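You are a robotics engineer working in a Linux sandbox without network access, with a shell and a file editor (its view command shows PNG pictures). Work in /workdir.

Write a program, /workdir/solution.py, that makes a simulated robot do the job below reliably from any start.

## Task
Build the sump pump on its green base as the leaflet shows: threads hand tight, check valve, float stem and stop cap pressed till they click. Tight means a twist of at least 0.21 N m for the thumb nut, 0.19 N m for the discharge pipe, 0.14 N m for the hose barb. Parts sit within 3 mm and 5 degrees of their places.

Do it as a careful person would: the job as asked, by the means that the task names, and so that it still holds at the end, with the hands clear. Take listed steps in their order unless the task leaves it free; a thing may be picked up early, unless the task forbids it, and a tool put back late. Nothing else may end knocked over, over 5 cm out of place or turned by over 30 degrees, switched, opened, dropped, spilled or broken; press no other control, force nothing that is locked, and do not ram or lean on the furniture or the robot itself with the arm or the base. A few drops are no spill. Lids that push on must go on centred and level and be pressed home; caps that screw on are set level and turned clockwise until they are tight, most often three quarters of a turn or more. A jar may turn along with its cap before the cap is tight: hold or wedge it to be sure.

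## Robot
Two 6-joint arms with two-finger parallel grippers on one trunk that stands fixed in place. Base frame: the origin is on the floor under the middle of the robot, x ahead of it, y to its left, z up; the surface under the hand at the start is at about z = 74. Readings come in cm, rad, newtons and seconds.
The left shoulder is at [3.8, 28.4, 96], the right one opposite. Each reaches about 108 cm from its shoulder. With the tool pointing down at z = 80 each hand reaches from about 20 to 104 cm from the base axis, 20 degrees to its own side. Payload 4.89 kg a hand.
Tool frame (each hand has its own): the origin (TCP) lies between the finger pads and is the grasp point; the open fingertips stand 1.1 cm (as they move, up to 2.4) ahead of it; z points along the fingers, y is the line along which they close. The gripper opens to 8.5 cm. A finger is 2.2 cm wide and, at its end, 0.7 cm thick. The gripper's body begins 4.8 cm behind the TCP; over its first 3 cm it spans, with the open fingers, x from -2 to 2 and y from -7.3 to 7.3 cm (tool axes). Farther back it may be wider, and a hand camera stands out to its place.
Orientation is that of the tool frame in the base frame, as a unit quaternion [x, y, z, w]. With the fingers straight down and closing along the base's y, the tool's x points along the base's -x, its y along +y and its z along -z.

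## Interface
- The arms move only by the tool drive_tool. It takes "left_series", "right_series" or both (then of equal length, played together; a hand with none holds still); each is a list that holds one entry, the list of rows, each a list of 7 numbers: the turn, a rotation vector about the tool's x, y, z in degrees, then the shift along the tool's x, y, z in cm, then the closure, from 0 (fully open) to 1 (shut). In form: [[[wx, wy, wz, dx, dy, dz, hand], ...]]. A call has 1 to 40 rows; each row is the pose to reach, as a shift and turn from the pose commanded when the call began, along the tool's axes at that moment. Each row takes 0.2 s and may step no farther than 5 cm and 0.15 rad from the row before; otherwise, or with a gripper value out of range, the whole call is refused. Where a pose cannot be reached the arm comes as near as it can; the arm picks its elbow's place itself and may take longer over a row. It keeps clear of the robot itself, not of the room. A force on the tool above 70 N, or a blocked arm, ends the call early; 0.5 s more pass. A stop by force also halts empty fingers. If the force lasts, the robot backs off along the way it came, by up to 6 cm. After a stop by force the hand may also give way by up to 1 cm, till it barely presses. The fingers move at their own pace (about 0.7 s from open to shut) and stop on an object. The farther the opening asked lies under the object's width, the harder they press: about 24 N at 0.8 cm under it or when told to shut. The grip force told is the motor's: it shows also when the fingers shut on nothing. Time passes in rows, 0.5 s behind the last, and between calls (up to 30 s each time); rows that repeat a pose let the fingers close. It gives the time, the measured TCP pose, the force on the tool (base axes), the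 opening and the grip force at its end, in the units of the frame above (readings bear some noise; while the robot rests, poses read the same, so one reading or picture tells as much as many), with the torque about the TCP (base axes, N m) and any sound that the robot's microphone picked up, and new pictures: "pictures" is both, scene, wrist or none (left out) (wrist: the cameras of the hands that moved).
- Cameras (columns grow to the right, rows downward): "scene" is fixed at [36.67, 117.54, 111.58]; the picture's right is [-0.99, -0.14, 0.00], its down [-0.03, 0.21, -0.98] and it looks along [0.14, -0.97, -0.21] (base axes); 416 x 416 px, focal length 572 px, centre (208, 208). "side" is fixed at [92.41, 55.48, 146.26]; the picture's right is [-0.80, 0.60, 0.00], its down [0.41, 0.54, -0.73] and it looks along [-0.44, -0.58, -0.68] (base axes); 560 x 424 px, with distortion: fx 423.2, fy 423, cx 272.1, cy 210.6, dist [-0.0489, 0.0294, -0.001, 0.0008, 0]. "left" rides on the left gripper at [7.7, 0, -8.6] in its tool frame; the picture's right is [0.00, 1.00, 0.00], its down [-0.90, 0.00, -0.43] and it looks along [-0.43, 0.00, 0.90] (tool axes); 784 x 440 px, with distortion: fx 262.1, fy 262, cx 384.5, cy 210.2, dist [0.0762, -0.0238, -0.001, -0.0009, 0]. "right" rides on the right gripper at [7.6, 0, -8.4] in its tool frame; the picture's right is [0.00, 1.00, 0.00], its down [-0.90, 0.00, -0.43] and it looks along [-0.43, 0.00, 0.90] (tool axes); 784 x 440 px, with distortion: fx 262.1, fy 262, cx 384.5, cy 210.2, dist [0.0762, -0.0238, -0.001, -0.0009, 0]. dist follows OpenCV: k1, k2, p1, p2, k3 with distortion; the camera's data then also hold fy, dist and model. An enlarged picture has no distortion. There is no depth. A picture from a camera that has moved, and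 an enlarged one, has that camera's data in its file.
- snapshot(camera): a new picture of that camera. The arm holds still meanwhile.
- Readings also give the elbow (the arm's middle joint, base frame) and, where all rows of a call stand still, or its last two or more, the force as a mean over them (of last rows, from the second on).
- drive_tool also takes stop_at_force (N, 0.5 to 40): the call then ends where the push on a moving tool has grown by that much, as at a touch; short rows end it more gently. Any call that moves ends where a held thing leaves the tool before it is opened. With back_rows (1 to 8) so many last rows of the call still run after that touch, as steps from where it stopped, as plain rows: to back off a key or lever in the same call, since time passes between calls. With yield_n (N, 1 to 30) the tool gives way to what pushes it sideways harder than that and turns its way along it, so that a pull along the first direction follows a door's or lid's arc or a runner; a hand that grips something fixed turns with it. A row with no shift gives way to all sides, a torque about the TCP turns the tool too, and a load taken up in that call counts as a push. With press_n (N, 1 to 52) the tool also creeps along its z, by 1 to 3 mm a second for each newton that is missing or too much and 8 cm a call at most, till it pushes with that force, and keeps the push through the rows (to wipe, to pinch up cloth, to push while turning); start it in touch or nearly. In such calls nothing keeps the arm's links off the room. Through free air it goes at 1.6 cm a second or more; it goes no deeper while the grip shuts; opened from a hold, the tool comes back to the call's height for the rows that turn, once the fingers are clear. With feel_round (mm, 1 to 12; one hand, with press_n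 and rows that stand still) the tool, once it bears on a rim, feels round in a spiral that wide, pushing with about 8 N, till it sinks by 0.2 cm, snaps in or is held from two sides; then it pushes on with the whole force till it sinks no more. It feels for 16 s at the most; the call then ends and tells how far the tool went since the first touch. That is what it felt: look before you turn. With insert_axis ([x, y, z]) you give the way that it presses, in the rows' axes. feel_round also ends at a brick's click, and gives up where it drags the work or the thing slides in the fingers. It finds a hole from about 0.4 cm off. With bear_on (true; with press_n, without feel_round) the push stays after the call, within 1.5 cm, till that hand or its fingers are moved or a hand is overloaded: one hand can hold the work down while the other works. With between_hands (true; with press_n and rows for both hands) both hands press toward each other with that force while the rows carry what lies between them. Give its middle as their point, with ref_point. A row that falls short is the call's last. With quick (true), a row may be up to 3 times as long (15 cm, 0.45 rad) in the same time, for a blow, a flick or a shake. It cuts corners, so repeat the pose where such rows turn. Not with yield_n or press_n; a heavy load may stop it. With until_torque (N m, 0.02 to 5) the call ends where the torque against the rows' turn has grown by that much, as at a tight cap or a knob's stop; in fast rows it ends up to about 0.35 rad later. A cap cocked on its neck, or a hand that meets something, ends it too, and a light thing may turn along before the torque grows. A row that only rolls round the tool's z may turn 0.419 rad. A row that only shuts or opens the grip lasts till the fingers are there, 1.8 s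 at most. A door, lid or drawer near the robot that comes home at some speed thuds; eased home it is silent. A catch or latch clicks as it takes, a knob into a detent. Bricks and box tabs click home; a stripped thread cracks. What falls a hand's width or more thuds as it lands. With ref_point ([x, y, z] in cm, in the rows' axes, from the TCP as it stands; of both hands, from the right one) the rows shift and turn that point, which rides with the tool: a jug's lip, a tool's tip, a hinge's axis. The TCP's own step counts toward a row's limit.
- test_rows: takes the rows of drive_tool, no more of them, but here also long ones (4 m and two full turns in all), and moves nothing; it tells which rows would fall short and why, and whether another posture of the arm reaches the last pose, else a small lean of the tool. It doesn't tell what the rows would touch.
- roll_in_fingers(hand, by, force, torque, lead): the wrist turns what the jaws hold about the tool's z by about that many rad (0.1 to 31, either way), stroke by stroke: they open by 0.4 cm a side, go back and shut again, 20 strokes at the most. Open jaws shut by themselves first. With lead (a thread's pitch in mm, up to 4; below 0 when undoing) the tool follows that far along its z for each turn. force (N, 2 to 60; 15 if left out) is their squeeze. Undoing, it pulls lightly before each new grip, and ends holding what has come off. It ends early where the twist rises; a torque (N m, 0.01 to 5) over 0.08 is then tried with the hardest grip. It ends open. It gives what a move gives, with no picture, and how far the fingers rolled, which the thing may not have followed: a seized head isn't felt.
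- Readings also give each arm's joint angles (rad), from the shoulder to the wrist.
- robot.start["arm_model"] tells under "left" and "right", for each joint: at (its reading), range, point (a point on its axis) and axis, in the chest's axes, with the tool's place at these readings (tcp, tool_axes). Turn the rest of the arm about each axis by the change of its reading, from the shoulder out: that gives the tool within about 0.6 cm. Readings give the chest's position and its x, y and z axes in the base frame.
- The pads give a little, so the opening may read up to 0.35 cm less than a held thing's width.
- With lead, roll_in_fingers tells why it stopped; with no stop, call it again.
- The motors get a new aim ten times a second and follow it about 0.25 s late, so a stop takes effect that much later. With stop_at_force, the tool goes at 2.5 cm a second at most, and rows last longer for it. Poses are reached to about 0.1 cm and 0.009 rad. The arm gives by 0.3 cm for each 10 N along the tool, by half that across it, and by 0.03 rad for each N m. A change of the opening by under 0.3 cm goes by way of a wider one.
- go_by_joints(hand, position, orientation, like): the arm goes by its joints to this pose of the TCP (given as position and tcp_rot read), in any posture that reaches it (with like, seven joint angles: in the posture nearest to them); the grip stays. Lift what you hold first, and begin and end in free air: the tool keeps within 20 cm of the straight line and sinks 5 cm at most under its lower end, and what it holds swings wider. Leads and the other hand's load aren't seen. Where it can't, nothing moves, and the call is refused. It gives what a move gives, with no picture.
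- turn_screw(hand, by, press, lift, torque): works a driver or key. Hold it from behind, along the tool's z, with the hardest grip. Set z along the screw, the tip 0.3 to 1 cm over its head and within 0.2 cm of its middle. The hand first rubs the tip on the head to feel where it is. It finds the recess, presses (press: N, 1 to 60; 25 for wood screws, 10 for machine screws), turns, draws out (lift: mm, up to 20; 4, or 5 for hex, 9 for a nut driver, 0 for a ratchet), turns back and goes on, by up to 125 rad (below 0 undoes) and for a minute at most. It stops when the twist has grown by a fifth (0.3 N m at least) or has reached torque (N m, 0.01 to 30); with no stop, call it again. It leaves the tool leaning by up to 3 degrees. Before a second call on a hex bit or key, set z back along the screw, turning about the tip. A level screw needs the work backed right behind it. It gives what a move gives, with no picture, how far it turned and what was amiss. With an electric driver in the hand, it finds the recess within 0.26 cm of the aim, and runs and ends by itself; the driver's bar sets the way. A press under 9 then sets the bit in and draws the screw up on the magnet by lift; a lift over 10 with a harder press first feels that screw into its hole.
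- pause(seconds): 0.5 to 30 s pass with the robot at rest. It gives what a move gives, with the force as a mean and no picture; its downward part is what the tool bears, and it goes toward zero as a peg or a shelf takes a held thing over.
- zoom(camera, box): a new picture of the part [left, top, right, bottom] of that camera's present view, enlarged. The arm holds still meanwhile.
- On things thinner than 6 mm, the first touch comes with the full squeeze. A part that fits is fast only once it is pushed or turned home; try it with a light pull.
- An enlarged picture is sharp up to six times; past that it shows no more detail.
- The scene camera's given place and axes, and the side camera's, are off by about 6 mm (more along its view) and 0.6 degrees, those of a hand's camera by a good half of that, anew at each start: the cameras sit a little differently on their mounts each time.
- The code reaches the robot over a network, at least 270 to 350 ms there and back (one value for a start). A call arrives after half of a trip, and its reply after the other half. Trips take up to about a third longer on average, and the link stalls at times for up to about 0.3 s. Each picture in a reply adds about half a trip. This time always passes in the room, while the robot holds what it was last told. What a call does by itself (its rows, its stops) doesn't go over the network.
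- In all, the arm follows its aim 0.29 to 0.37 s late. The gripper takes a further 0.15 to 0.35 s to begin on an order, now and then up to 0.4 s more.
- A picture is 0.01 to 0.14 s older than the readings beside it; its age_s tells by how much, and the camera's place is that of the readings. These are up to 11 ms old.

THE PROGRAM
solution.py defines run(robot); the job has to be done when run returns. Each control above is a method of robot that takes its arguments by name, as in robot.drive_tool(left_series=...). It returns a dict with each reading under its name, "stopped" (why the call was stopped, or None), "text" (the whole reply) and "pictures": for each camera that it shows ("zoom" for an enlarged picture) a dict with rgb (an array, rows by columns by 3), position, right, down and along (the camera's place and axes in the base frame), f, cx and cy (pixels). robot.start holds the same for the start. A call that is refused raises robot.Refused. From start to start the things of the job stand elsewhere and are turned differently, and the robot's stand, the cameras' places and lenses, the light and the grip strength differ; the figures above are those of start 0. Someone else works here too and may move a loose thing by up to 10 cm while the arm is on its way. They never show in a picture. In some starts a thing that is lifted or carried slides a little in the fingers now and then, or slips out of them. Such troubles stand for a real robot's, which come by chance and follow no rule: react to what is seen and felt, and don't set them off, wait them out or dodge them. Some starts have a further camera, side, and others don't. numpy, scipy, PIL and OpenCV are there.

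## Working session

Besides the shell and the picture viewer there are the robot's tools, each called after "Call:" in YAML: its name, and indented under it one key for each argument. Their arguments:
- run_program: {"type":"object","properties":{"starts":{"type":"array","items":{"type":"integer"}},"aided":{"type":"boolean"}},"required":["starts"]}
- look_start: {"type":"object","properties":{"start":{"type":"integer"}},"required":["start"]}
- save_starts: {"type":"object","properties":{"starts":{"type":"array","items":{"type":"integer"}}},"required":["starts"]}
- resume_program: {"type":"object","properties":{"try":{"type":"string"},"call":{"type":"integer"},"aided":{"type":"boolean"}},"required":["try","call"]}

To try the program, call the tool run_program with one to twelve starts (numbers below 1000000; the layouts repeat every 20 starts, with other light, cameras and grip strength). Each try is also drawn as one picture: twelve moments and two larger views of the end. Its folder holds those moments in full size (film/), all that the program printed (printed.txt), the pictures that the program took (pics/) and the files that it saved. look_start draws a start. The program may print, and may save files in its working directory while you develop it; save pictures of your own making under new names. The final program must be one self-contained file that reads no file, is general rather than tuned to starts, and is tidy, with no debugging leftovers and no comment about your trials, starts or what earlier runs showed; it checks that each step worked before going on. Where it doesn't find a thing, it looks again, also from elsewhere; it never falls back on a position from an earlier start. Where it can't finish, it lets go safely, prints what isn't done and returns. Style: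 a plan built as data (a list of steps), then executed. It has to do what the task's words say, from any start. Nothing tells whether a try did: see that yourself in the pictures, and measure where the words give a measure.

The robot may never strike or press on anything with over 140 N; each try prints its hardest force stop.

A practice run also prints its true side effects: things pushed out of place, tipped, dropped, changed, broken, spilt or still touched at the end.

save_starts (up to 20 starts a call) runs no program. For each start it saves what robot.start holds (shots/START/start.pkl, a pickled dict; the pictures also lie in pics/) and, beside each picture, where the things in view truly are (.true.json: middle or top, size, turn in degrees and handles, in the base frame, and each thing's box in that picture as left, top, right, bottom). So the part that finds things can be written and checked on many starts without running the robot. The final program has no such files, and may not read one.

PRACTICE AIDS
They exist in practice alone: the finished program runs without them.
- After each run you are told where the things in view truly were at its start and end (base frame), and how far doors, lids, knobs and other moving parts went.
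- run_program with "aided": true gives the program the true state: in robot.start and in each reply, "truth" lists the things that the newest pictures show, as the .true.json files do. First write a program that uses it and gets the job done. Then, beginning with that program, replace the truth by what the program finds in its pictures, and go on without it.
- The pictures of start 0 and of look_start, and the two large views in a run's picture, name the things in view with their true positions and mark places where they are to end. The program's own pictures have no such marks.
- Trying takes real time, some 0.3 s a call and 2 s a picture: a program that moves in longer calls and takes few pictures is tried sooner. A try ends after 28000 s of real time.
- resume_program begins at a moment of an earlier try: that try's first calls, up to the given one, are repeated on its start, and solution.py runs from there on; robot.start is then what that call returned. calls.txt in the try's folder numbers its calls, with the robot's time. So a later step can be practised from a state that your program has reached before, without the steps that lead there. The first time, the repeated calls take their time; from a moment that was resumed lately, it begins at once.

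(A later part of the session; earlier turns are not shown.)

View /tmp/a.png

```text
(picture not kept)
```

```bash
cd /workdir && cat src/c_vision.py src/e_arm.py
```

```text
# ---------------------------------------------------------------------------------------------
# Vision
# ---------------------------------------------------------------------------------------------

class View:
    """A picture without distortion, and its camera as corrected for the error of the mount."""

    def __init__(self, pic, frame, mount):
        u, _, vt = np.linalg.svd(np.c_[pic["right"], pic["down"], pic["along"]])
        self.told = frame * Pose(pic["position"], u @ vt)
        self.camera = self.told.nudged(mount)
        self.K = np.array([[pic["f"], 0, pic["cx"]], [0, pic.get("fy", pic["f"]), pic["cy"]], [0, 0, 1]])
        self.rgb = cv2.undistort(pic["rgb"], self.K, np.array(pic["dist"])) if "dist" in pic else pic["rgb"]
        self.size = np.array(self.rgb.shape[1::-1])
        self.log = np.log(cv2.GaussianBlur(self.rgb.astype(np.float32), (0, 0), 0.7) + 15)
        self.blockers = []      # the hand that carries the camera
        self.wood = np.median(self.log[::8, ::8], axis=(0, 1))

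    def project(self, points, camera=None):
        p = (camera or self.camera).inv()(points) @ self.K.T
        return p[..., :2] / np.maximum(p[..., 2:], 1e-3)

    def inside(self, uv, margin=2):
        return ((uv > margin) & (uv < self.size - 1 - margin)).all(-1)

    def sample(self, uv):
        uv = uv.astype(np.float32)
        return cv2.remap(self.log, uv[..., 0], uv[..., 1], cv2.INTER_LINEAR, borderMode=cv2.BORDER_REPLICATE)

    def scale(self, point):
        """Pixels for each cm at that point."""
        return self.K[0, 0] / max(self.camera.inv()(point)[2], 1.0)

    def shows(self, points, blockers=()):
        """Which of the points lie in the picture and are not hidden."""
        seen = self.inside(self.project(points))
        rays = points - self.camera.t
        near = 1 - 0.12 / np.linalg.norm(rays, axis=1)
        for thing in [*self.blockers, *blockers]:
            seen &= thing.hit(self.camera.t, rays) > near
        return seen

    def from_above(self, corner, shape, z, cell):
        """The picture laid flat on the level z: rows run along x from corner, columns along y."""
        axes = np.array([[0, cell, corner[0]], [cell, 0, corner[1]], [0, 0, z]]) - np.outer(self.camera.t, UP)
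        return cv2.warpPerspective(self.log, self.K @ self.camera.R.T @ axes, shape[::-1],
                                   flags=cv2.INTER_LINEAR | cv2.WARP_INVERSE_MAP, borderMode=cv2.BORDER_REPLICATE)


class Trace:
    """The visible edges of a model in one view, each with the picture's contrast across it."""

    def __init__(self, view, kind, pose, blockers, reach):
        self.view = view
        self.scale = view.scale(pose(UP * kind.height / 2))
        eye = pose.inv()(view.camera.t)
        pieces = [piece for body in kind.bodies for piece in body.edges(eye, 5 / self.scale)]
        points, along = (np.vstack(column) for column in zip(*pieces))
        own = view.shows(pose(points), [Thing(kind, pose)])
        points, along = points[own], along[own]
        seen = view.shows(pose(points), blockers) if len(points) else np.zeros(0, bool)
        self.points, along = points[seen], along[seen]
        self.uv = view.project(pose(self.points))
        tangent = unit(view.project(pose(self.points + 0.01 * along)) - self.uv)
        self.normal = tangent @ [[0, 1], [-1, 0]]
        self.reach = int(reach * self.scale) + 3
        self.contrast = np.zeros((len(self.points), 2 * self.reach + 1))
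        if len(self.points):
            across = self.uv[:, None] + np.arange(-self.reach - 1, self.reach + 2)[:, None] * self.normal[:, None]
            a, b, c = (view.sample(across + s * tangent[:, None]) for s in (-2, 0, 2))
            mean = (a + b + c) / 3
            self.contrast = np.maximum(np.linalg.norm(mean[:, 2:] - mean[:, :-2], axis=-1) / 2
                                       - np.linalg.norm(a - c, axis=-1)[:, 1:-1] / 4, 0)

    def offsets(self, pose, camera=None):
        """How many pixels each edge point moves across its edge if the model stands at pose."""
        return ((self.view.project(pose(self.points), camera) - self.uv) * self.normal).sum(-1)

    def support(self, offsets):
        """How well the picture bears the edges out, summed, for each row of offsets."""
        index = np.clip(np.rint(offsets).astype(int) + self.reach, 0, 2 * self.reach)
        contrast = self.contrast[np.arange(len(self.points)), index]
        return (contrast / (contrast + 0.04)).sum(-1)

    def nearest(self, spread):
        """Offset and weight of the picture's edge next to each point; spread is in pixels."""
        c = self.contrast
        peak = (c[:, 1:-1] >= c[:, :-2]) & (c[:, 1:-1] > c[:, 2:])
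        where = np.arange(1 - self.reach, self.reach)
        weight = peak * c[:, 1:-1] / (c[:, 1:-1] + 0.03)
        row, best = np.arange(len(c)), (weight * np.exp(-0.5 * (where / spread) ** 2)).argmax(1)
        left, middle, right = (c[row, best + k] for k in range(3))
        return where[best] + 0.5 * (left - right) / np.minimum(left - 2 * middle + right, -1e-6), weight[row, best]

    def agreement(self):
        """The share of the edge points that have an edge of the picture on them."""
        tolerance = max(1.0, 0.035 * self.scale)
        offset, weight = self.nearest(tolerance)
        return float(np.mean((abs(offset) < tolerance) * np.minimum(weight * 2.5, 1))) if len(offset) else 0.0


class Freedom:
    """How a pose may change: by up to three shifts and three turns in the axes of a frame."""

    def __init__(self, pose, spans, frame=None):
        self.pose, self.frame = pose, frame or pose
        self.spans = np.diag(np.array(spans, float))[np.flatnonzero(spans)]
        self.none = np.zeros(len(self.spans))

    def __call__(self, shares):
        return self.frame.nudged(shares @ self.spans) * self.frame.inv() * self.pose


def slide(views, kind, blockers, freedom):
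    """The pose at which the edges match best, searched on a grid over the whole freedom."""
    ways = np.eye(len(freedom.none))
    outer = kind.hoops[:, :3] + np.outer(kind.hoops[:, 3], (1, 0, 0))
    travel = np.array([np.linalg.norm(freedom(way)(outer) - freedom.pose(outer), axis=1).max() for way in ways])
    traces = [Trace(view, kind, freedom.pose, blockers, np.linalg.norm(travel)) for view in views]
    counts = np.clip(travel * max(t.scale for t in traces) / 1.2, 3, 30 if len(ways) < 3 else 10).astype(int)
    shares = np.stack(np.meshgrid(*[np.linspace(-1, 1, 2 * n + 1) for n in counts]), -1).reshape(-1, len(ways))
    support = sum(t.support(shares @ np.array([t.offsets(freedom(0.1 * way)) / 0.1 for way in ways])) for t in traces)
    return freedom(shares[np.argmax(support - 1e-3 * (shares ** 2).sum(1))])


def edge_errors(traces, spread):
    """A function of pose and mount that tells how far the model's edges lie off those in the pictures."""
    aims = [t.nearest(max(1.0, spread * t.scale)) for t in traces]

    def errors(pose, mount=None):
        return np.concatenate([
            weight * np.arcsinh((t.offsets(pose, None if mount is None else t.view.told.nudged(mount)) - aim)
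                                / max(0.5, spread * t.scale / 3))
            for t, (aim, weight) in zip(traces, aims)])

    return errors


def refine(views, kind, blockers, freedom):
    """The pose fitted closely to the edges next to it."""
    x = freedom.none
    for spread in (0.12, 0.06, 0.03):
        errors = edge_errors([Trace(view, kind, freedom(x), blockers, 2 * spread) for view in views], spread)
        x = least_squares(lambda x: np.r_[errors(freedom(x)), 3 * x], x, loss="soft_l1", max_nfev=12).x
    return freedom(x)


def calibrate(views, base):
    """The error of the camera's mount and the pose of the base, from views of it from several sides."""
    spans = np.array([0.3, 0.3, 0.3, 0.008, 0.008, 0.008, 1, 1, 0.3, 0.05])

    def unpack(x):
        return upright(base.t + (x * spans)[6:9], base.yaw + (x * spans)[9]), (x * spans)[:6]

    poses = [slide([view], BASE, [], Freedom(base, (1.2, 1.2, 0, 0, 0, 0), view.camera)) for view in views]
    x = np.zeros(len(spans))
    for spread in (0.15, 0.1, 0.06, 0.03, 0.03):
        errors = edge_errors([Trace(view, BASE, pose, [], 2 * spread) for view, pose in zip(views, poses)], spread)
        x = least_squares(lambda x: np.r_[errors(*unpack(x)), 3 * x], x, loss="soft_l1", max_nfev=12).x
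        pose, mount = unpack(x)
        poses = [pose] * len(views)
        for view in views:
            view.camera = view.told.nudged(mount)
    return pose, mount


def agreement(views, kind, pose, blockers):
    """The share of the model's visible edges that the views bear out, and how many points that is."""
    traces = [Trace(view, kind, pose, blockers, 0.1) for view in views]
    count = sum(len(t.points) for t in traces)
    return sum(t.agreement() * len(t.points) for t in traces) / max(count, 1), count


def match(views, kind, pose, blockers):
    """The agreement, lessened where it rests on few points."""
    share, count = agreement(views, kind, pose, blockers)
    return share * count / (count + 15)


# ---------------------------------------------------------------------------------------------
# The arms
# ---------------------------------------------------------------------------------------------

OPEN = 8.5
DOWN = np.diag([-1.0, 1.0, -1.0])


class Trouble(Exception):
    """Something did not go as it should."""


class Lost(Trouble):
    """A search all over the bench has not brought the part to light."""


def pointing_down(place, yaw):
    return upright(place, yaw) * Pose(R=DOWN)


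def tip_lead(gap):
    """How far the fingertips stand ahead of the TCP at this opening."""
    return np.sqrt(5.7 ** 2 - (gap / 2 - 0.55) ** 2) - 3.28


@cache
def hand(gap, camera=False):
    """The gripper at this opening, in the tool frame."""
    y, tip = gap / 2, tip_lead(gap)
    finger = [((-1.1, y, tip - 3.75), (1.1, y + 0.72, tip)),
              ((-1.1, y, tip - 3.75), (1.1, y + 1.4, tip - 0.6)),
              ((-1.45, y, tip - 4.3), (1.45, y + 1.8, tip - 3.7)),
              ((-1.45, y / 2, tip - 5.4), (1.45, min(y + 3.4, 7.4), tip - 4.2)),
              ((-1.45, 0, tip - 7.0), (1.45, min(y + 4.6, 7.4), tip - 5.4)),
              ((-1.45, 0, -9.3), (1.45, 6.3 + y / 4, tip - 7.0))]
    fixed = [((-2.0, -4.2, -10.0), (2.0, 4.2, -4.8)), ((-5.4, -1.6, -11.8), (-3.0, 1.6, -8.2)),
             *[((-a, -b, -19.0), (a, b, -10.0)) for a, b in ((3.7, 1.4), (2.8, 2.8), (1.4, 3.7))],
             *[((3.3, -1.3, -12.5), (9.6, 1.3, -8.2))] * camera]
    return Kind("hand", [Slab(np.multiply(a, (1, s, 1)), np.multiply(b, (1, s, 1))) for a, b in finger for s in (-1, 1)]
                + [Slab(a, b) for a, b in fixed])


class Arm:
    """One arm with its gripper and its camera."""

    def __init__(self, robot, side):
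        self.robot, self.side = robot, side
        self.sign = 1 if side == "left" else -1
        model = robot.start["arm_model"][side]
        joint = np.array(model["point"])
        across = np.array(model["axis"][1])
        self.shoulder = joint[0] + robot.start["chest position"]
        self.inset = abs((joint[6] - joint[0]) @ across)
        self.links = sum(np.linalg.norm(np.cross(joint[b] - joint[a], across)) for a, b in ((1, 3), (3, 4)))
        self.wrist = np.linalg.norm((joint[6] - joint[5])[:2]), joint[5][2] - model["tcp"][2]
        self.opening = OPEN             # the gap asked of the fingers
        self.clicked = False
        self.frame = Pose()             # takes this arm's readings into the frame that both arms share
        self.bias = np.zeros(3)         # by how much the tool's place as the camera has it differs from the reading
        self.mount = np.zeros(6)        # error of the camera's mount
        self.wood = None                # colour of the bench in this camera
        self.load = None                # the thing in the fingers, with its pose in the tool frame
        self.lens = robot.start["pictures"][side]
        self.read(robot.start)
        self.aim = self.tool            # the pose last commanded, from which rows count
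        self.eye = self.tool.inv() * View(self.lens, self.frame, self.mount).told

    def read(self, reply):
        self.reply = reply
        self.tool = self.frame * Pose(self.get("position") + self.bias, Rot.from_quat(self.get("tcp_rot")).as_matrix())
        self.gap = self.get("finger_gap")
        self.clicked |= any(sound in str(reply.get("heard")) for sound in ("snap", "click"))
        return reply

    def get(self, name):
        return self.reply.get(f"{self.side}_{name}")

    @property
    def carried(self):
        """The thing in the fingers, where it now is."""
        return Thing(self.load.kind, self.tool * self.load.pose)

    @property
    def outline(self):
        """Points all over the hand and its load, in the tool frame."""
        return np.vstack([hand(self.gap, camera=True).points, *([self.load.points] if self.load else [])])

    def heading(self, place):
        """The direction in which the arm points when its wrist is at that place."""
        x, y = (place - self.shoulder)[:2]
        return np.arctan2(y, x) + self.sign * np.arcsin(min(self.inset / np.hypot(x, y), 1))

    def wrist_at(self, pose):
        """The middles of the three housings of the wrist at that pose, from the tool back to the forearm."""
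        outer = pose.t - self.wrist[1] * pose.R[:, 2]
        heading = self.heading(outer)
        across = np.array([-np.sin(heading), np.cos(heading), 0])
        middle = outer - self.wrist[0] * unit(np.cross(pose.R[:, 2], across))
        return np.array([outer, middle, middle + self.sign * self.inset * across])

    def roll(self, pose):
        """The turn of the last joint at that pose."""
        outer, middle, _ = self.wrist_at(pose)
        x, y, _ = (middle - outer) @ pose.R
        return np.arctan2(y, x)

    def slack(self, pose):
        """By how much the arm could still stretch at that pose."""
        return self.links - np.linalg.norm(self.wrist_at(pose)[2] - self.shoulder)

    def within_reach(self, pose):
        """The pose, leant back about the foot of its load as far as the arm needs to reach it."""
        pivot = pose(self.load.pose.t) if self.load else pose.t
        back = unit(np.cross(pose.t - self.shoulder, UP))
        for lean in np.arange(0, 0.6, 0.01):
            leant = pose.turned(lean * back, pivot)
            if self.slack(leant) > 0.7:
                break
        return leant

    def path(self, a, b, step):
        """Poses for rows from a to b that keep the last joint off its end and the arm within its reach."""
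        turn = self.roll(b) + self.heading(b.t) - self.roll(a) - self.heading(a.t)
        turn += wrap(b.yaw - a.yaw - turn)
        lean = Rot.from_matrix(b.R @ a.turned(turn * UP, a.t).R.T).as_rotvec()
        n = 6 * (int(max(np.linalg.norm(b.t - a.t) / step, np.hypot(turn, np.linalg.norm(lean)) / 0.13)) + 1)
        fine = [self.within_reach(a.turned(s * turn * UP, a.t).turned(s * lean, a.t).shifted(s * (b.t - a.t)))
                for s in np.arange(1, n + 1) / n]
        poses = [a]
        for pose, after in zip(fine, fine[1:]):
            if np.linalg.norm(after.t - poses[-1].t) > step or after.angle_to(poses[-1]) > 0.135:
                poses.append(pose)
        return poses[1:] + fine[-1:]

    def play(self, rows, **options):
        """One call; a row is a shift and a turn in the tool's axes, and a gap. Returns why it stopped, or None."""
        series = [[*np.degrees(row[3:6]).tolist(), *map(float, row[:3]), float(np.clip(1 - row[6] / OPEN, 0, 1))]
                  for row in rows]
        poses = [self.aim] + [self.aim.nudged(row) for row in rows]
        stopped = self.read(self.robot.drive_tool(**{f"{self.side}_series": [series]}, **options))["stopped"]
        self.aim = poses[-1]
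        note("err", (self.tool.t - self.aim.t), np.degrees(Rot.from_matrix(self.tool.R @ self.aim.R.T).as_rotvec()))
        if "now the measured one" in self.reply["text"]:
            self.aim = self.tool
        elif stopped or "press_n" in options:
            last = Pose(self.tool.t, min(poses, key=lambda pose: np.linalg.norm(pose.t - self.tool.t)).R)
            self.aim = last.turned(wrap(self.tool.yaw - last.yaw) * UP, last.t)
        if self.load and ("left the tool" in str(stopped) or self.gap < self.load.kind.width - 0.7):
            lost, self.load = self.load, None
            raise Trouble(f"the {lost.kind.name} slipped out of the fingers")
        return stopped

    def drive(self, poses, **options):
        """Plays the poses as rows. Returns why it stopped, or None."""
        stopped = None
        while poses and not stopped:
            steps = list(takewhile(lambda step: step.angle_to(Pose()) < 3, [self.aim.inv() * p for p in poses[:40]]))
            poses = poses[len(steps):]
            stopped = self.play([[*s.t, *Rot.from_matrix(s.R).as_rotvec(), self.opening] for s in steps], **options)
        return stopped

    def move(self, *goals, step=4.0, **options):
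        """Goes through the goals on straight lines. Returns why it stopped, or None."""
        poses = [self.aim]
        for goal in goals:
            poses += self.path(poses[-1], goal, step)
        return self.drive(poses[1:] + poses[-1:], **options)

    def go(self, *goals, within=1.5, **options):
        """A move through free air, which nothing should stop. A clear miss is made good."""
        for _ in range(2):
            stopped = self.move(*goals, **options)
            if stopped:
                raise Trouble(f"the {self.side} arm was stopped: {stopped}")
            miss = np.linalg.norm(self.tool.t - self.aim.t)
            if miss < 0.45 and self.tool.angle_to(self.aim) < 0.02:
                break
            self.aim, goals = self.tool, goals[-1:]
        if miss > within:
            raise Trouble(f"the {self.side} arm does not get where it should")

    def settle(self, goal):
        """Goes slowly to a goal close by, and corrects what the fingertips or the foot of the load miss it by."""
        point = self.load.pose.t if self.load else np.zeros(3)
        self.go(goal, step=0.5)
        for share in (0.8, 0.5, 0.3):
            miss = self.tool(point) - self.aim(point)
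            lean = Rot.from_matrix(self.tool.R @ self.aim.R.T).as_rotvec()
            if np.linalg.norm(miss[:2]) < 0.07 and abs(miss[2]) < 0.12 and np.linalg.norm(lean) < 0.008:
                break
            self.aim = self.aim.turned(share * lean, self.aim(point)).shifted(share * miss)
            self.go(goal)

    def bear_down(self, force, rows, **options):
        """Pushes straight down with that force."""
        self.drive([self.aim] * rows, press_n=force, insert_axis=(-UP @ self.aim.R).tolist(), **options)

    def spin(self, angle, shift, rate=0.4, then=None, **options):
        """Rolls the hand about its own axis, and then sets the fingers to a gap. Returns why it stopped, or None."""
        end = np.array([*(shift @ self.aim.R), 0, 0, -angle])
        rows = [[*(share * end), self.opening] for share in np.linspace(0, 1, int(abs(angle) / rate) + 2)[1:]]
        self.opening = self.opening if then is None else then
        return self.play(rows + [[*end, self.opening]], **options)

    def set_gap(self, gap):
        """Opens or shuts the fingers, and waits till they are there or press on something."""
        self.opening = gap
        for _ in range(3):
            before = self.gap
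            self.drive([self.aim] * 2)
            if abs(self.gap - max(gap, 0)) < 0.25 or gap < before and self.get("finger_force") > 5:
                break

    def true_eye(self, views, mount):
        """Finds the camera's place on the hand from views with the hand turned in several ways."""
        self.mount = mount
        turns = np.vstack([np.c_[view.read_tool.R, np.eye(3)] for view in views] + [0.3 * np.eye(6)[2]])
        misses = np.concatenate([view.told.t - view.read_tool(self.eye.t) for view in views] + [[0]])
        change, bias = np.linalg.lstsq(turns, misses, rcond=None)[0].reshape(2, 3)
        note("eye", change, bias, misses - turns @ np.r_[change, bias])
        self.eye, self.bias, self.aim = self.eye.shifted(change), bias, self.aim.shifted(bias)
        self.read(self.reply)

    def picture(self, point, across):
        """An enlarged view of about so many cm round that point."""
        height, width = self.lens["rgb"].shape[:2]
        p = (self.tool * self.eye.nudged(self.mount)).inv()(point)
        half = np.clip(self.lens["f"] * across / 2 / p[2], height / 12, height / 2) * np.array([width / height, 1])
        ray = p[:2] / p[2]
        k1, k2 = self.lens.get("dist", (0, 0))[:2]
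        middle = ray * (1 + k1 * (ray @ ray) + k2 * (ray @ ray) ** 2) * self.lens["f"] + (self.lens["cx"], self.lens["cy"])
        middle = np.clip(middle, half, (width, height) - half)
        box = np.rint([*(middle - half), *(middle + half)]).astype(int).tolist()
        view = View(self.robot.zoom(camera=self.side, box=box)["pictures"]["zoom"], self.frame, self.mount)
        view.read_tool, self.tool = self.tool.shifted(-self.bias), view.told * self.eye.inv()
        self.bias = self.tool.t - view.read_tool.t
        view.blockers = [Thing(hand(self.gap), self.tool)]
        self.wood = view.wood = view.wood if self.wood is None else self.wood
        note_view(self, view)
        return view
```

```bash
cd /workdir && cat src/a_shapes.py | sed -n 60,194p; cat src/d_search.py
```

```text
        return Pose(self(other.t), self.R @ other.R)

    def inv(self):
        return Pose(-self.t @ self.R, self.R.T)

    def nudged(self, change):
        """Shifted by three numbers and turned by three more, in its own axes."""
        return self * Pose(change[:3], Rot.from_rotvec(change[3:6]).as_matrix())

    def shifted(self, shift):
        return Pose(self.t + shift, self.R)

    def turned(self, turn, pivot):
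        """Turned by a rotation vector about a point."""
        return Pose(pivot, Rot.from_rotvec(turn).as_matrix()) * self.shifted(-np.asarray(pivot))

    def angle_to(self, other):
        return np.arccos(np.clip((np.trace(self.R.T @ other.R) - 1) / 2, -1, 1))

    @property
    def yaw(self):
        return np.arctan2(-self.R[0, 1], self.R[1, 1])

    @property
    def tilt(self):
        return float(np.arccos(np.clip(self.R[2, 2], -1, 1)))


def upright(place, yaw=0.0):
    return Pose(place, Rot.from_euler("z", yaw).as_matrix())


def tipped(angle):
    return Pose(R=Rot.from_euler("y", angle).as_matrix())


class Lathe:
    """A body of revolution round a vertical axis, given by its outline of (radius, height)."""

    def __init__(self, outline, at=(0.0, 0.0)):
        self.outline = np.array(outline, float)
        self.at = np.array([*at, 0.0])

    def hit(self, eye, rays):
        """For each ray the least t at which eye + t * ray meets the body."""
        o = eye - self.at
        a0, b0, c0 = (rays[:, :2] ** 2).sum(1), rays[:, :2] @ o[:2], o[:2] @ o[:2]
        first = np.full(len(rays), np.inf)
        with np.errstate(all="ignore"):
            for (r0, z0), (r1, z1) in zip(self.outline, np.roll(self.outline, -1, 0)):
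                if z0 == z1:
                    t = (z0 - o[2]) / rays[:, 2]
                    r = np.sqrt(a0 * t * t + 2 * b0 * t + c0)
                    first = np.where((t > 0) & ((r - r0) * (r - r1) <= 0), np.minimum(first, t), first)
                elif r0 or r1:
                    slope = (r1 - r0) / (z1 - z0)
                    p, q = r0 + slope * (o[2] - z0), slope * rays[:, 2]
                    a, b, c = a0 - q * q, b0 - p * q, c0 - p * p
                    for sign in (-1, 1):
                        t = (sign * np.sqrt(b * b - a * c) - b) / a
                        z = o[2] + t * rays[:, 2]
                        first = np.where((t > 0) & ((z - z0) * (z - z1) <= 0), np.minimum(first, t), first)
        return first

    def edges(self, eye, step):
        """Its rims and its silhouette as seen from eye."""
        found = [circle(*self.at[:2], z, r, step) for r, z in self.outline if r]
        o = eye - self.at
        for (r0, z0), (r1, z1) in zip(self.outline, self.outline[1:]):
            if z1 - z0 > 0.25 and r0:
                cosine = (r0 + (r1 - r0) / (z1 - z0) * (o[2] - z0)) / max(np.hypot(*o[:2]), 1e-6)
                for side in (-1, 1) if abs(cosine) < 1 else ():
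                    a = np.arctan2(o[1], o[0]) + side * np.arccos(cosine)
                    out = np.array([np.cos(a), np.sin(a), 0])
                    found.append(line(self.at + r0 * out + z0 * UP, self.at + r1 * out + z1 * UP, step))
        return found

    def hoops(self):
        """Level circles (x, y, z, radius) that lie close together all over the body."""
        return [(*self.at[:2], z, r) for a, b in zip(self.outline, self.outline[1:])
                for r, z in np.linspace(a, b, int(np.hypot(*(b - a)) / 0.9) + 2)[1:]]


class Slab:
    """A box from corner low to corner high; holes (x, y, radius) show on its top."""

    def __init__(self, low, high, holes=()):
        self.low, self.high = np.minimum(low, high).astype(float), np.maximum(low, high).astype(float)
        self.holes = holes

    def hit(self, eye, rays):
        with np.errstate(all="ignore"):
            a, b = (self.low - eye) / rays, (self.high - eye) / rays
        enter, leave = np.minimum(a, b).max(1), np.maximum(a, b).min(1)
        return np.where((enter <= leave) & (enter > 0), enter, np.inf)

    def edges(self, eye, step):
        (x0, y0, z0), (x1, y1, z1) = self.low, self.high
        corners = [(x0, y0), (x1, y0), (x1, y1), (x0, y1), (x0, y0)]
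        found = [line((*a, z), (*b, z), step) for a, b in zip(corners, corners[1:]) for z in (z0, z1)]
        return found + [circle(x, y, z1, r, step) for x, y, r in self.holes]

    def hoops(self):
        """Points (x, y, z, 0) that lie close together on its face of greatest z and its two faces across x."""
        xs, ys, zs = (np.linspace(a, b, int((b - a) / 0.9) + 2) for a, b in zip(self.low, self.high))
        return [(x, y, z, 0) for x, y, z in product(xs, ys, zs) if z == zs[-1] or x in (xs[0], xs[-1])]


def gaps(points, hoops, limit):
    """How far each point lies beside and above each hoop; hoops that are surely beyond the limit are left out."""
    middle = points[:, :2].mean(0)
    reach = np.linalg.norm(points[:, :2] - middle, axis=1).max() + limit
    hoops = hoops[(abs(np.linalg.norm(hoops[:, :2] - middle, axis=1) - hoops[:, 3]) < reach)
                  & (hoops[:, 2] > points[:, 2].min() - limit)]
    points = points[points[:, 2] < hoops[:, 2].max(initial=0) + limit]
    return abs(cdist(points[:, :2], hoops[:, :2]) - hoops[:, 3]), points[:, 2:] - hoops[:, 2]


def clearance(points, hoops, limit):
    """The least distance, up to the limit, of the points from the hoops and from all that lies under these."""
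    beside, above = gaps(points, hoops, limit)
    return np.sqrt((beside ** 2 + np.maximum(above, 0) ** 2).min(initial=limit ** 2))


def headroom(points, hoops, margin):
    """How far the points have to rise to pass over the hoops with that margin."""
    beside, above = gaps(points, hoops, margin)
    return margin - above[beside < margin].min(initial=margin)


def straight_hoop(point, away):
    """A hoop so wide that it is a straight line through the point; its middle lies in the direction away."""
    return (*np.add(point, np.multiply(away, 1e4)), 1e4)


CELL = 0.1

# Against the wood of the bench, in logs: lightness, red over blue, and twice green over red and blue.
COLOURS = {
    "wood": ((-1.1, -0.05, -0.07), (0.5, 0.36, 0.06)),
    "green": ((-1.5, -1.2, 0.25), (0.5, -0.3, 0.8)),
    "brass": ((-1.1, 0.15, 0.15), (0.9, 0.85, 0.42)),
    "orange": ((-1.4, 0.45, -0.6), (0.4, 1.45, 0.26)),
    "yellow": ((-1.0, 0.6, 0.5), (1.0, 1.7, 1.5)),
    "red": ((-1.4, 0.3, -1.2), (0.6, 0.95, -0.6)),
    "blue": ((-0.9, -1.6, -0.25), (0.4, -0.65, 0.1)),
    "black": ((-1.7, -0.58, -0.2), (-0.15, -0.17, -0.02)),
    "grey": ((-0.8, -0.6, -0.22), (0.5, -0.25, -0.05)),
    "pale": ((-0.7, -0.55, -0.13), (1.3, -0.1, 0.02)),
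    "white": ((-0.3, -0.45, -0.14), (1.3, -0.1, 0.0)),
}
SHINY = ("brass", "yellow")


def ranked(findings):
    """Tuples that begin with a score, the best first."""
    return sorted(findings, key=lambda finding: -finding[0])


def colour_fit(view, log, colour):
    """From 0 to 1, how well pixels of the view have that colour; glare may be anything shiny."""
    tint = (log - view.wood) @ np.array([[1 / 3, 1, -1], [1 / 3, 0, 2], [1 / 3, -1, -1]], np.float32)
    low, high = COLOURS[colour]
    off = np.maximum(np.maximum(low - tint, tint - high), 0) / (0.25, 0.07, 0.045)
    return np.maximum(np.exp(-0.5 * (off ** 2).sum(-1)), 0.8 * (log[..., 0] > np.log(258)) * (colour in SHINY))


def ring_kernel(radius):
    """A thin ring on the grid with weights that sum to one, and the angle of each cell."""
    n = int(radius / CELL) + 3
    x, y = np.mgrid[-n:n + 1, -n:n + 1]
    ring = np.exp(-0.5 * (np.hypot(x, y) - radius / CELL) ** 2)
    return ring / ring.sum(), np.arctan2(y, x)


def rim_map(view, kind, corner, shape, foot):
    """For each cell of a level grid, how well the rims and the colour of a part standing there show."""
    rims = np.zeros(shape, np.float32)
    for radius, z in kind.rings:
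        flat = view.from_above(corner, shape, foot + z, CELL)
        gx, gy = (cv2.Sobel(flat, cv2.CV_32F, *order, scale=1 / 8) for order in ((0, 1), (1, 0)))
        size = np.sqrt((gx * gx + gy * gy).sum(-1))
        weight = 1 / ((size + 0.002) * (size + 0.03))
        ring, angle = ring_kernel(radius)
        for field, part in ((gx * gx - gy * gy, np.cos(2 * angle)), (2 * gx * gy, np.sin(2 * angle))):
            rims += cv2.filter2D(field.sum(-1) * weight, -1, ring * part)
    radius, z = kind.patch
    colour = colour_fit(view, view.from_above(corner, shape, foot + z, CELL), kind.colour)
    return rims / len(kind.rings) * (0.15 + cv2.filter2D(colour, -1, ring_kernel(radius)[0]))


def colour_share(views, kind, pose, blockers):
    """How well the part's colour shows where it should."""
    points = pose(circle(0, 0, kind.patch[1], kind.patch[0], 0.2)[0] if pose.tilt < 1 else kind.points)
    fits = [colour_fit(view, view.sample(view.project(points)[None])[0], kind.colour)[view.shows(points, blockers)]
            for view in views]
    return float(np.mean(np.concatenate(fits))) if sum(map(len, fits)) else 0.0


def lengthwise(view, kind, pose):
    """A long part turned so that it lies along the streak of its colour."""
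    turns = [upright(pose.t, yaw) for yaw in np.radians(np.arange(-90, 90, 3))]
    spots = [(x, y, kind.height) for x in (-6.8, -5, -3.5, 3.5, 5, 6.8) for y in (-2, -1, 1, 2)]
    fit = colour_fit(view, view.sample(view.project(np.array([turn(spots) for turn in turns]))), kind.colour)
    return turns[np.argmax(fit.mean(1))]


def locate(views, kind, pose, blockers, span):
    """A part fitted to the views from a guess, by shifts and turns on the level."""
    turn, level = 0.1 if kind is YOKE or pose.tilt > 0.1 else 0, Pose(pose(UP * kind.height / 2))
    pose = slide(views, kind, blockers, Freedom(pose, (span, span, 0, 0, 0, turn), level))
    return refine(views, kind, blockers, Freedom(pose, (0.5, 0.5, 0, 0, 0, turn), level))


def likeness(views, kind, pose, blockers):
    """From 0 to 1, how well edges and colour speak for a part at that pose."""
    return match(views, kind, pose, blockers) * (0.3 + 0.7 * colour_share(views, kind, pose, blockers))


def sightings(views, kind, low, high, bench, blockers, tries=5):
    """The likeliest places of such a part standing between two corners on the bench, as (score, thing)."""
    shape = tuple(((np.array(high) - low) / CELL).astype(int))
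    foot, top, guesses = bench + kind.rests_at, kind.rings[0][1] * UP, []
    for view in views:
        rims = rim_map(view, kind, low, shape, foot)
        cells = np.argwhere((rims == maximum_filter(rims, 15)) & (rims > 0.08))
        places = np.c_[low + cells * CELL, np.full(len(cells), foot)]
        shown = view.shows(places + top)
        guesses += [(rims[tuple(cell)], place, view) for cell, place in zip(cells[shown], places[shown])]
    found, tried, guesses = [], [], ranked(guesses)
    for strength, place, view in guesses:
        if len(tried) >= tries or any(score > 0.45 for score, _ in found) and (
                len(tried) >= 5 or strength < 0.45 * guesses[0][0]):
            break
        if all(np.linalg.norm(place - t) > 0.8 for t in tried):
            tried.append(place)
            pose = lengthwise(view, kind, Pose(place)) if kind is YOKE else Pose(place)
            showing = [v for v in views if v.shows(pose([top]))[0]]
            pose = locate(showing, kind, pose, blockers, 0.3)
            found.append((likeness(showing, kind, pose, blockers), Thing(kind, pose)))
    return found


def best_set(kinds, found):
    """Of the sightings, at most one for each of the kinds and each place, so that their scores add up highest."""
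    places = np.array([part.pose.t[:2] for _, part in found]).reshape(-1, 2)
    table = {}
    for (score, part), near in sorted(zip(found, cdist(places, places) < 2.2), key=lambda pair: pair[0][0]):
        table[part.kind, np.argmax(near)] = score, part
    scores = [[table.get((kind, place), (0,))[0] for place in range(len(found))] for kind in kinds]
    pairs = [(kinds[row], place) for row, place in zip(*linear_sum_assignment(scores, maximize=True))]
    return [table[pair] for pair in pairs if pair in table]


class Clue:
    """What one view says for and against a stray part of some kind, apart from the things that are known."""

    def __init__(self, view, kind, site):
        self.view, self.kind = view, kind
        log = cv2.blur(view.log, (3, 3))[::3, ::3]
        v, u = 3 * np.indices(log.shape[:2])
        self.rays = unit(np.dstack([u, v, np.ones_like(u)]) @ np.linalg.inv(view.K).T @ view.camera.R.T)
        fit, wood, green = (colour_fit(view, log, colour) for colour in (kind.colour, "wood", "green"))
        self.says = fit - np.maximum(np.maximum(wood, green), 0.3 * (1 - fit))
        self.depth = (site.bench - view.camera.t[2]) / np.minimum(self.rays[..., 2], -0.01)
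        blank = view.camera.t[0] + self.rays[..., 0] * self.depth < site.edge + 0.5
        for thing in [*view.blockers, *site.things]:
            if view.inside(view.project(thing.points), -20).any():
                hit = thing.hit(view.camera.t, self.rays.reshape(-1, 3)).reshape(u.shape)
                covered = maximum_filter(hit < np.inf, 5)
                blank |= covered & ((fit[covered] - 0.15).sum() > 0)
                self.depth = np.minimum(self.depth, hit)
        self.says[blank] = np.minimum(self.says[blank], 0)

    def __call__(self, points):
        """From -1 to 1, whether the part may be at each of the points."""
        uv = self.view.project(points)
        u, v = np.moveaxis(np.clip(uv, 0, self.view.size - 3) / 3 + 0.5, -1, 0).astype(int)
        shown = self.view.inside(uv) & (np.linalg.norm(points - self.view.camera.t, axis=-1) < self.depth[v, u] + 0.3)
        return shown * self.says[v, u]

    def spots(self):
        """The patches of the part's colour and size, as (strength, place)."""
        size = 0.5 * np.sqrt(self.kind.radius * self.kind.height) * self.view.K[0, 0] / np.median(self.depth) / 3
        strength = gaussian_filter(self.says.clip(0), size) - 0.8 * gaussian_filter(self.says.clip(0), 3 * size)
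        peaks = (strength == maximum_filter(strength, int(6 * size) + 3)) & (strength > 0.06)
        return list(zip(strength[peaks], self.view.camera.t + self.rays[peaks] * (self.depth[peaks, None] - 1)))


def colour_poses(clues, kind, spot, bench):
    """Poses near a spot in which the part covers its colour in all views, the best first.

    Some rest on the bench and only shift and turn on it, and the best of each such way of lying is favoured.
    The others are turned in all ways.
    """
    rng, middle = np.random.default_rng(0), np.median(kind.points, axis=0) * UP
    points = rng.permutation(kind.points)[:120] - middle
    resting = [(*spot[:2], bench + rest(middle)[2], heading, rest.tilt, 0) for rest in kind.rests
               for heading in np.arange(0, 6.2, 0.2 if np.sin(rest.tilt) > 0.1 or kind is YOKE else 2)]
    poses = np.vstack([resting, np.c_[np.tile(spot, (200, 1)), Rot.random(200, rng).as_euler("ZYZ")]])
    free = np.arange(len(poses))[:, None] >= len(resting)
    ways, merits = np.where(free, 1, (1, 1, 0, 1, 0, 0)), np.full(len(poses), -np.inf)
    for k, spread in enumerate(np.geomspace(1 + 0.4 * kind.radius, 0.05, 100)):
        turning = (k > 40) * (~free | (merits[:, None] >= np.sort(merits[free[:, 0]])[-6]))
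        trials = poses + rng.normal(0, spread, poses.shape) * ways * np.where([1, 1, 1, 0, 0, 0], 1, turning / 3)
        if k == 30:
            trials[:, :3] = poses[:, :3] + (poses[np.argmax(merits), :3] - poses[:, :3]) * ways[:, :3]
        moved = points @ Rot.from_euler("ZYZ", trials[:, 3:]).inv().as_matrix() + trials[:, None, :3]
        scores = (sum(clue(moved) for clue in clues).mean(1) - (bench - 0.15 - moved[..., 2].min(1)).clip(0)
                  - (np.linalg.norm(trials[:, :3] - spot, axis=1) - 3 - max(kind.radius, kind.height / 2)).clip(0))
        poses[scores > merits], merits = trials[scores > merits], np.maximum(scores, merits)
    for rest in kind.rests:
        merits[np.argmax(merits - 99 * (poses[:, 4] != rest.tilt))] += 0.8
    return [Pose(p[:3], Rot.from_euler("ZYZ", p[3:]).as_matrix()) * Pose(-middle) for p in poses[np.argsort(-merits)]]


def end_over_end(kind, pose):
    return pose * Pose(UP * kind.height) * tipped(np.pi)


def plain_pose(kind, pose):
    """The same placing with the part's y level, and with the upper end as its top if both ends are alike."""
    pose = end_over_end(kind, pose) if kind.two_way and pose.tilt > np.pi / 2 else pose
    if kind is YOKE:
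        return upright(pose.t, pose.yaw) if pose.tilt < 0.06 else pose
    tilt = np.pi * round(pose.tilt / np.pi) if np.sin(pose.tilt) < 0.1 else pose.tilt
    middle = UP * kind.height / 2
    return upright(pose(middle), np.arctan2(pose.R[1, 2], pose.R[0, 2])) * tipped(tilt) * Pose(-middle)


def locate_freely(views, kind, pose, blockers):
    """A part fitted to views from several sides by all shifts and turns from a guess."""
    def middle():
        return pose * Pose(UP * kind.height / 2)

    turn = 0.5 / max(kind.radius, kind.height / 2)
    for shift in (0.6, 0.25):
        pose = slide(views, kind, blockers, Freedom(pose, (shift, shift, shift, 0, 0, 0), middle()))
        pose = slide(views, kind, blockers, Freedom(pose, (0, 0, 0, turn, turn, turn * (kind is YOKE)), middle()))
    return refine(views, kind, blockers, Freedom(pose, (0.5, 0.5, 0.5, turn, turn, turn * (kind is YOKE)), middle()))


def laid_down(kind, pose, bench):
    """The pose next to this one in which the part rests on the bench."""
    x, y, _ = pose(UP * kind.height / 2)
    return upright((x, y, bench), pose.yaw) * min(kind.rests, key=lambda rest: abs(rest.tilt - pose.tilt))


def hollowness(views, foot):
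    """How much the middle of an end of the cap differs from its rim: above 0 if that end is open, 0 if unseen."""
    middle, rim = (foot(circle(0, 0, 0, radius, 0.1)[0])[None] for radius in (0.4, 0.9))
    return sum(max(unit(foot.t - view.camera.t) @ foot.R[:, 2] - 0.15, 0)
               * (abs(view.sample(view.project(middle)) - np.median(view.sample(view.project(rim)), 1)).mean() - 0.08)
               for view in views)


def stray_at(views, kind, spot, site):
    """The best match of a part in any pose near a spot, as (score, thing)."""
    def rated(pose):
        part = Thing(kind, pose)
        colour = max(np.mean([clue(part.points) for clue in clues]), colour_share(views, kind, pose, known) - 0.6)
        note("stray", match(views, kind, pose, known), colour, np.degrees(pose.tilt), site.is_new(part), site.bears(part))
        return match(views, kind, pose, known) * min(0.65 + colour, 1) * site.is_new(part) * site.bears(part), part

    def fits(guess):
        poses = [plain_pose(kind, locate_freely(views, kind, guess, known))]
        if poses[0](kind.points)[:, 2].min() < site.bench + 1:
            poses.append(locate(views, kind, laid_down(kind, poses[0], site.bench), known, 0.5))
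        return [rated(plain_pose(kind, pose)) for pose in poses]

    clues, known, axes = [Clue(view, kind, site) for view in views], site.around(spot, 16), []
    standing = sightings(views, kind, spot[:2] - 7, spot[:2] + 7, site.bench, known)
    hints = [part.pose for _, part in ranked(standing)[:1]]
    hints += [site.place_of(step) for step in PLAN if step.kind is kind and step.entry]
    found = [f for hint in hints if np.linalg.norm((hint.t - spot)[:2]) < 8 for f in fits(hint)]
    for guess in colour_poses(clues, kind, spot, site.bench):
        axis = plain_pose(kind, guess).R[:, 2]
        if all(axis @ other < 0.95 for other in axes):
            axes.append(axis)
            found = ranked(found + fits(guess))
            promising = sum(clue(guess(kind.points)) for clue in clues).mean() > 0
            if found[0][0] > 0.58 or len(axes) > (24 if promising else 3):
                break
    score, part = ranked(found + fits(found[0][1].pose))[0]
    flipped = plain_pose(kind, end_over_end(kind, part.pose))
    if kind is CAP:
        note("hollow", hollowness(views, part.pose), hollowness(views, flipped))
        return score, Thing(kind, max(part.pose, flipped, key=lambda pose: hollowness(views, pose)))
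    return ranked([(score, part), *fits(flipped)])[0]


def bench_edge(views, base):
    """The x at which the wood of the bench begins, in front of the base."""
    grid = base(np.mgrid[-40:-15:0.5, -25:25:1, 0:1].reshape(3, -1).T).reshape(50, 50, 3)
    steps = np.zeros(48)
    for view in views:
        wood = colour_fit(view, view.sample(view.project(grid)), "wood")
        shown = view.shows(grid.reshape(-1, 3)).reshape(wood.shape)
        steps += ((wood[2:] - wood[:-2]) * shown[2:] * shown[:-2]).sum(1)
    return grid[np.argmax(steps) + 1, 25, 0]


def leaflet_in(views, base, blockers):
    """The leaflet, which leans away behind the base: its foot has paper behind it and none before it."""
    grid = np.mgrid[10:36:0.5, -44:44:0.5, 0:1].reshape(3, -1).T
    paper = np.zeros(len(grid))
    for view in views:
        fit = colour_fit(view, view.sample(view.project(base(grid))[None])[0], LEAFLET.colour)
        paper += view.shows(base(grid), blockers) * (fit - 0.4)
    paper = paper.clip(-0.4, 0.6).reshape(52, -1)
    strip = np.mgrid[0.3:1.4:0.5, -21:21.1:1, 0:1].reshape(3, -1).T

    def contrast(foot):
        behind, before = (map_coordinates(paper, (foot(side * strip)[:, :2] - grid[0, :2]).T * 2, order=1) for side in (1, -1))
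        return behind.mean() - 0.5 * before.mean()

    feet = product(np.arange(15, 28, 0.5), range(-16, 17), np.radians(range(-12, 13, 2)))
    return Thing(LEAFLET, base * max((upright((x, y, 0), yaw) for x, y, yaw in feet), key=contrast) * tipped(0.5))


def block_in(views, stem):
    """The block in which the stem stands."""
    poses = [upright(stem.pose.t - STEM.rests_at * UP, yaw) for yaw in np.radians(range(-45, 45, 3))]
    return Thing(BLOCK, max(poses, key=lambda pose: agreement(views, BLOCK, pose, [stem])[0]))


def label_bearing(views, motor, blockers):
    """The angle from the motor's -x to its label, which shows as a light band on the blue, or None."""
    angles = np.radians(np.arange(-180, 180))
    out = np.c_[-np.cos(angles), -np.sin(angles), 0 * angles]
    points = np.array([motor.pose(4.22 * out + z * UP) for z in (1.3, 6.3, *np.linspace(2.6, 5.1, 11))])
    evidence = np.zeros(len(angles))
    for view in views:
        warmth = view.sample(view.project(points)) @ (1, 0, -1)
        band = np.median(warmth[2:], axis=0) - warmth[:2].mean(0)
        facing = (unit(view.camera.t - points[-1]) * (out @ motor.pose.R.T)).sum(1).clip(0)
        evidence += facing * view.shows(points[-1], blockers) * np.clip(band / 0.18 - 1, -1, 1)
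    score = sum(np.roll(evidence, k) for k in range(-41, 42))
    note("label", score.max(), np.argmax(score) - 180)
    return angles[np.argmax(score)] if score.max() > 3 else None
```

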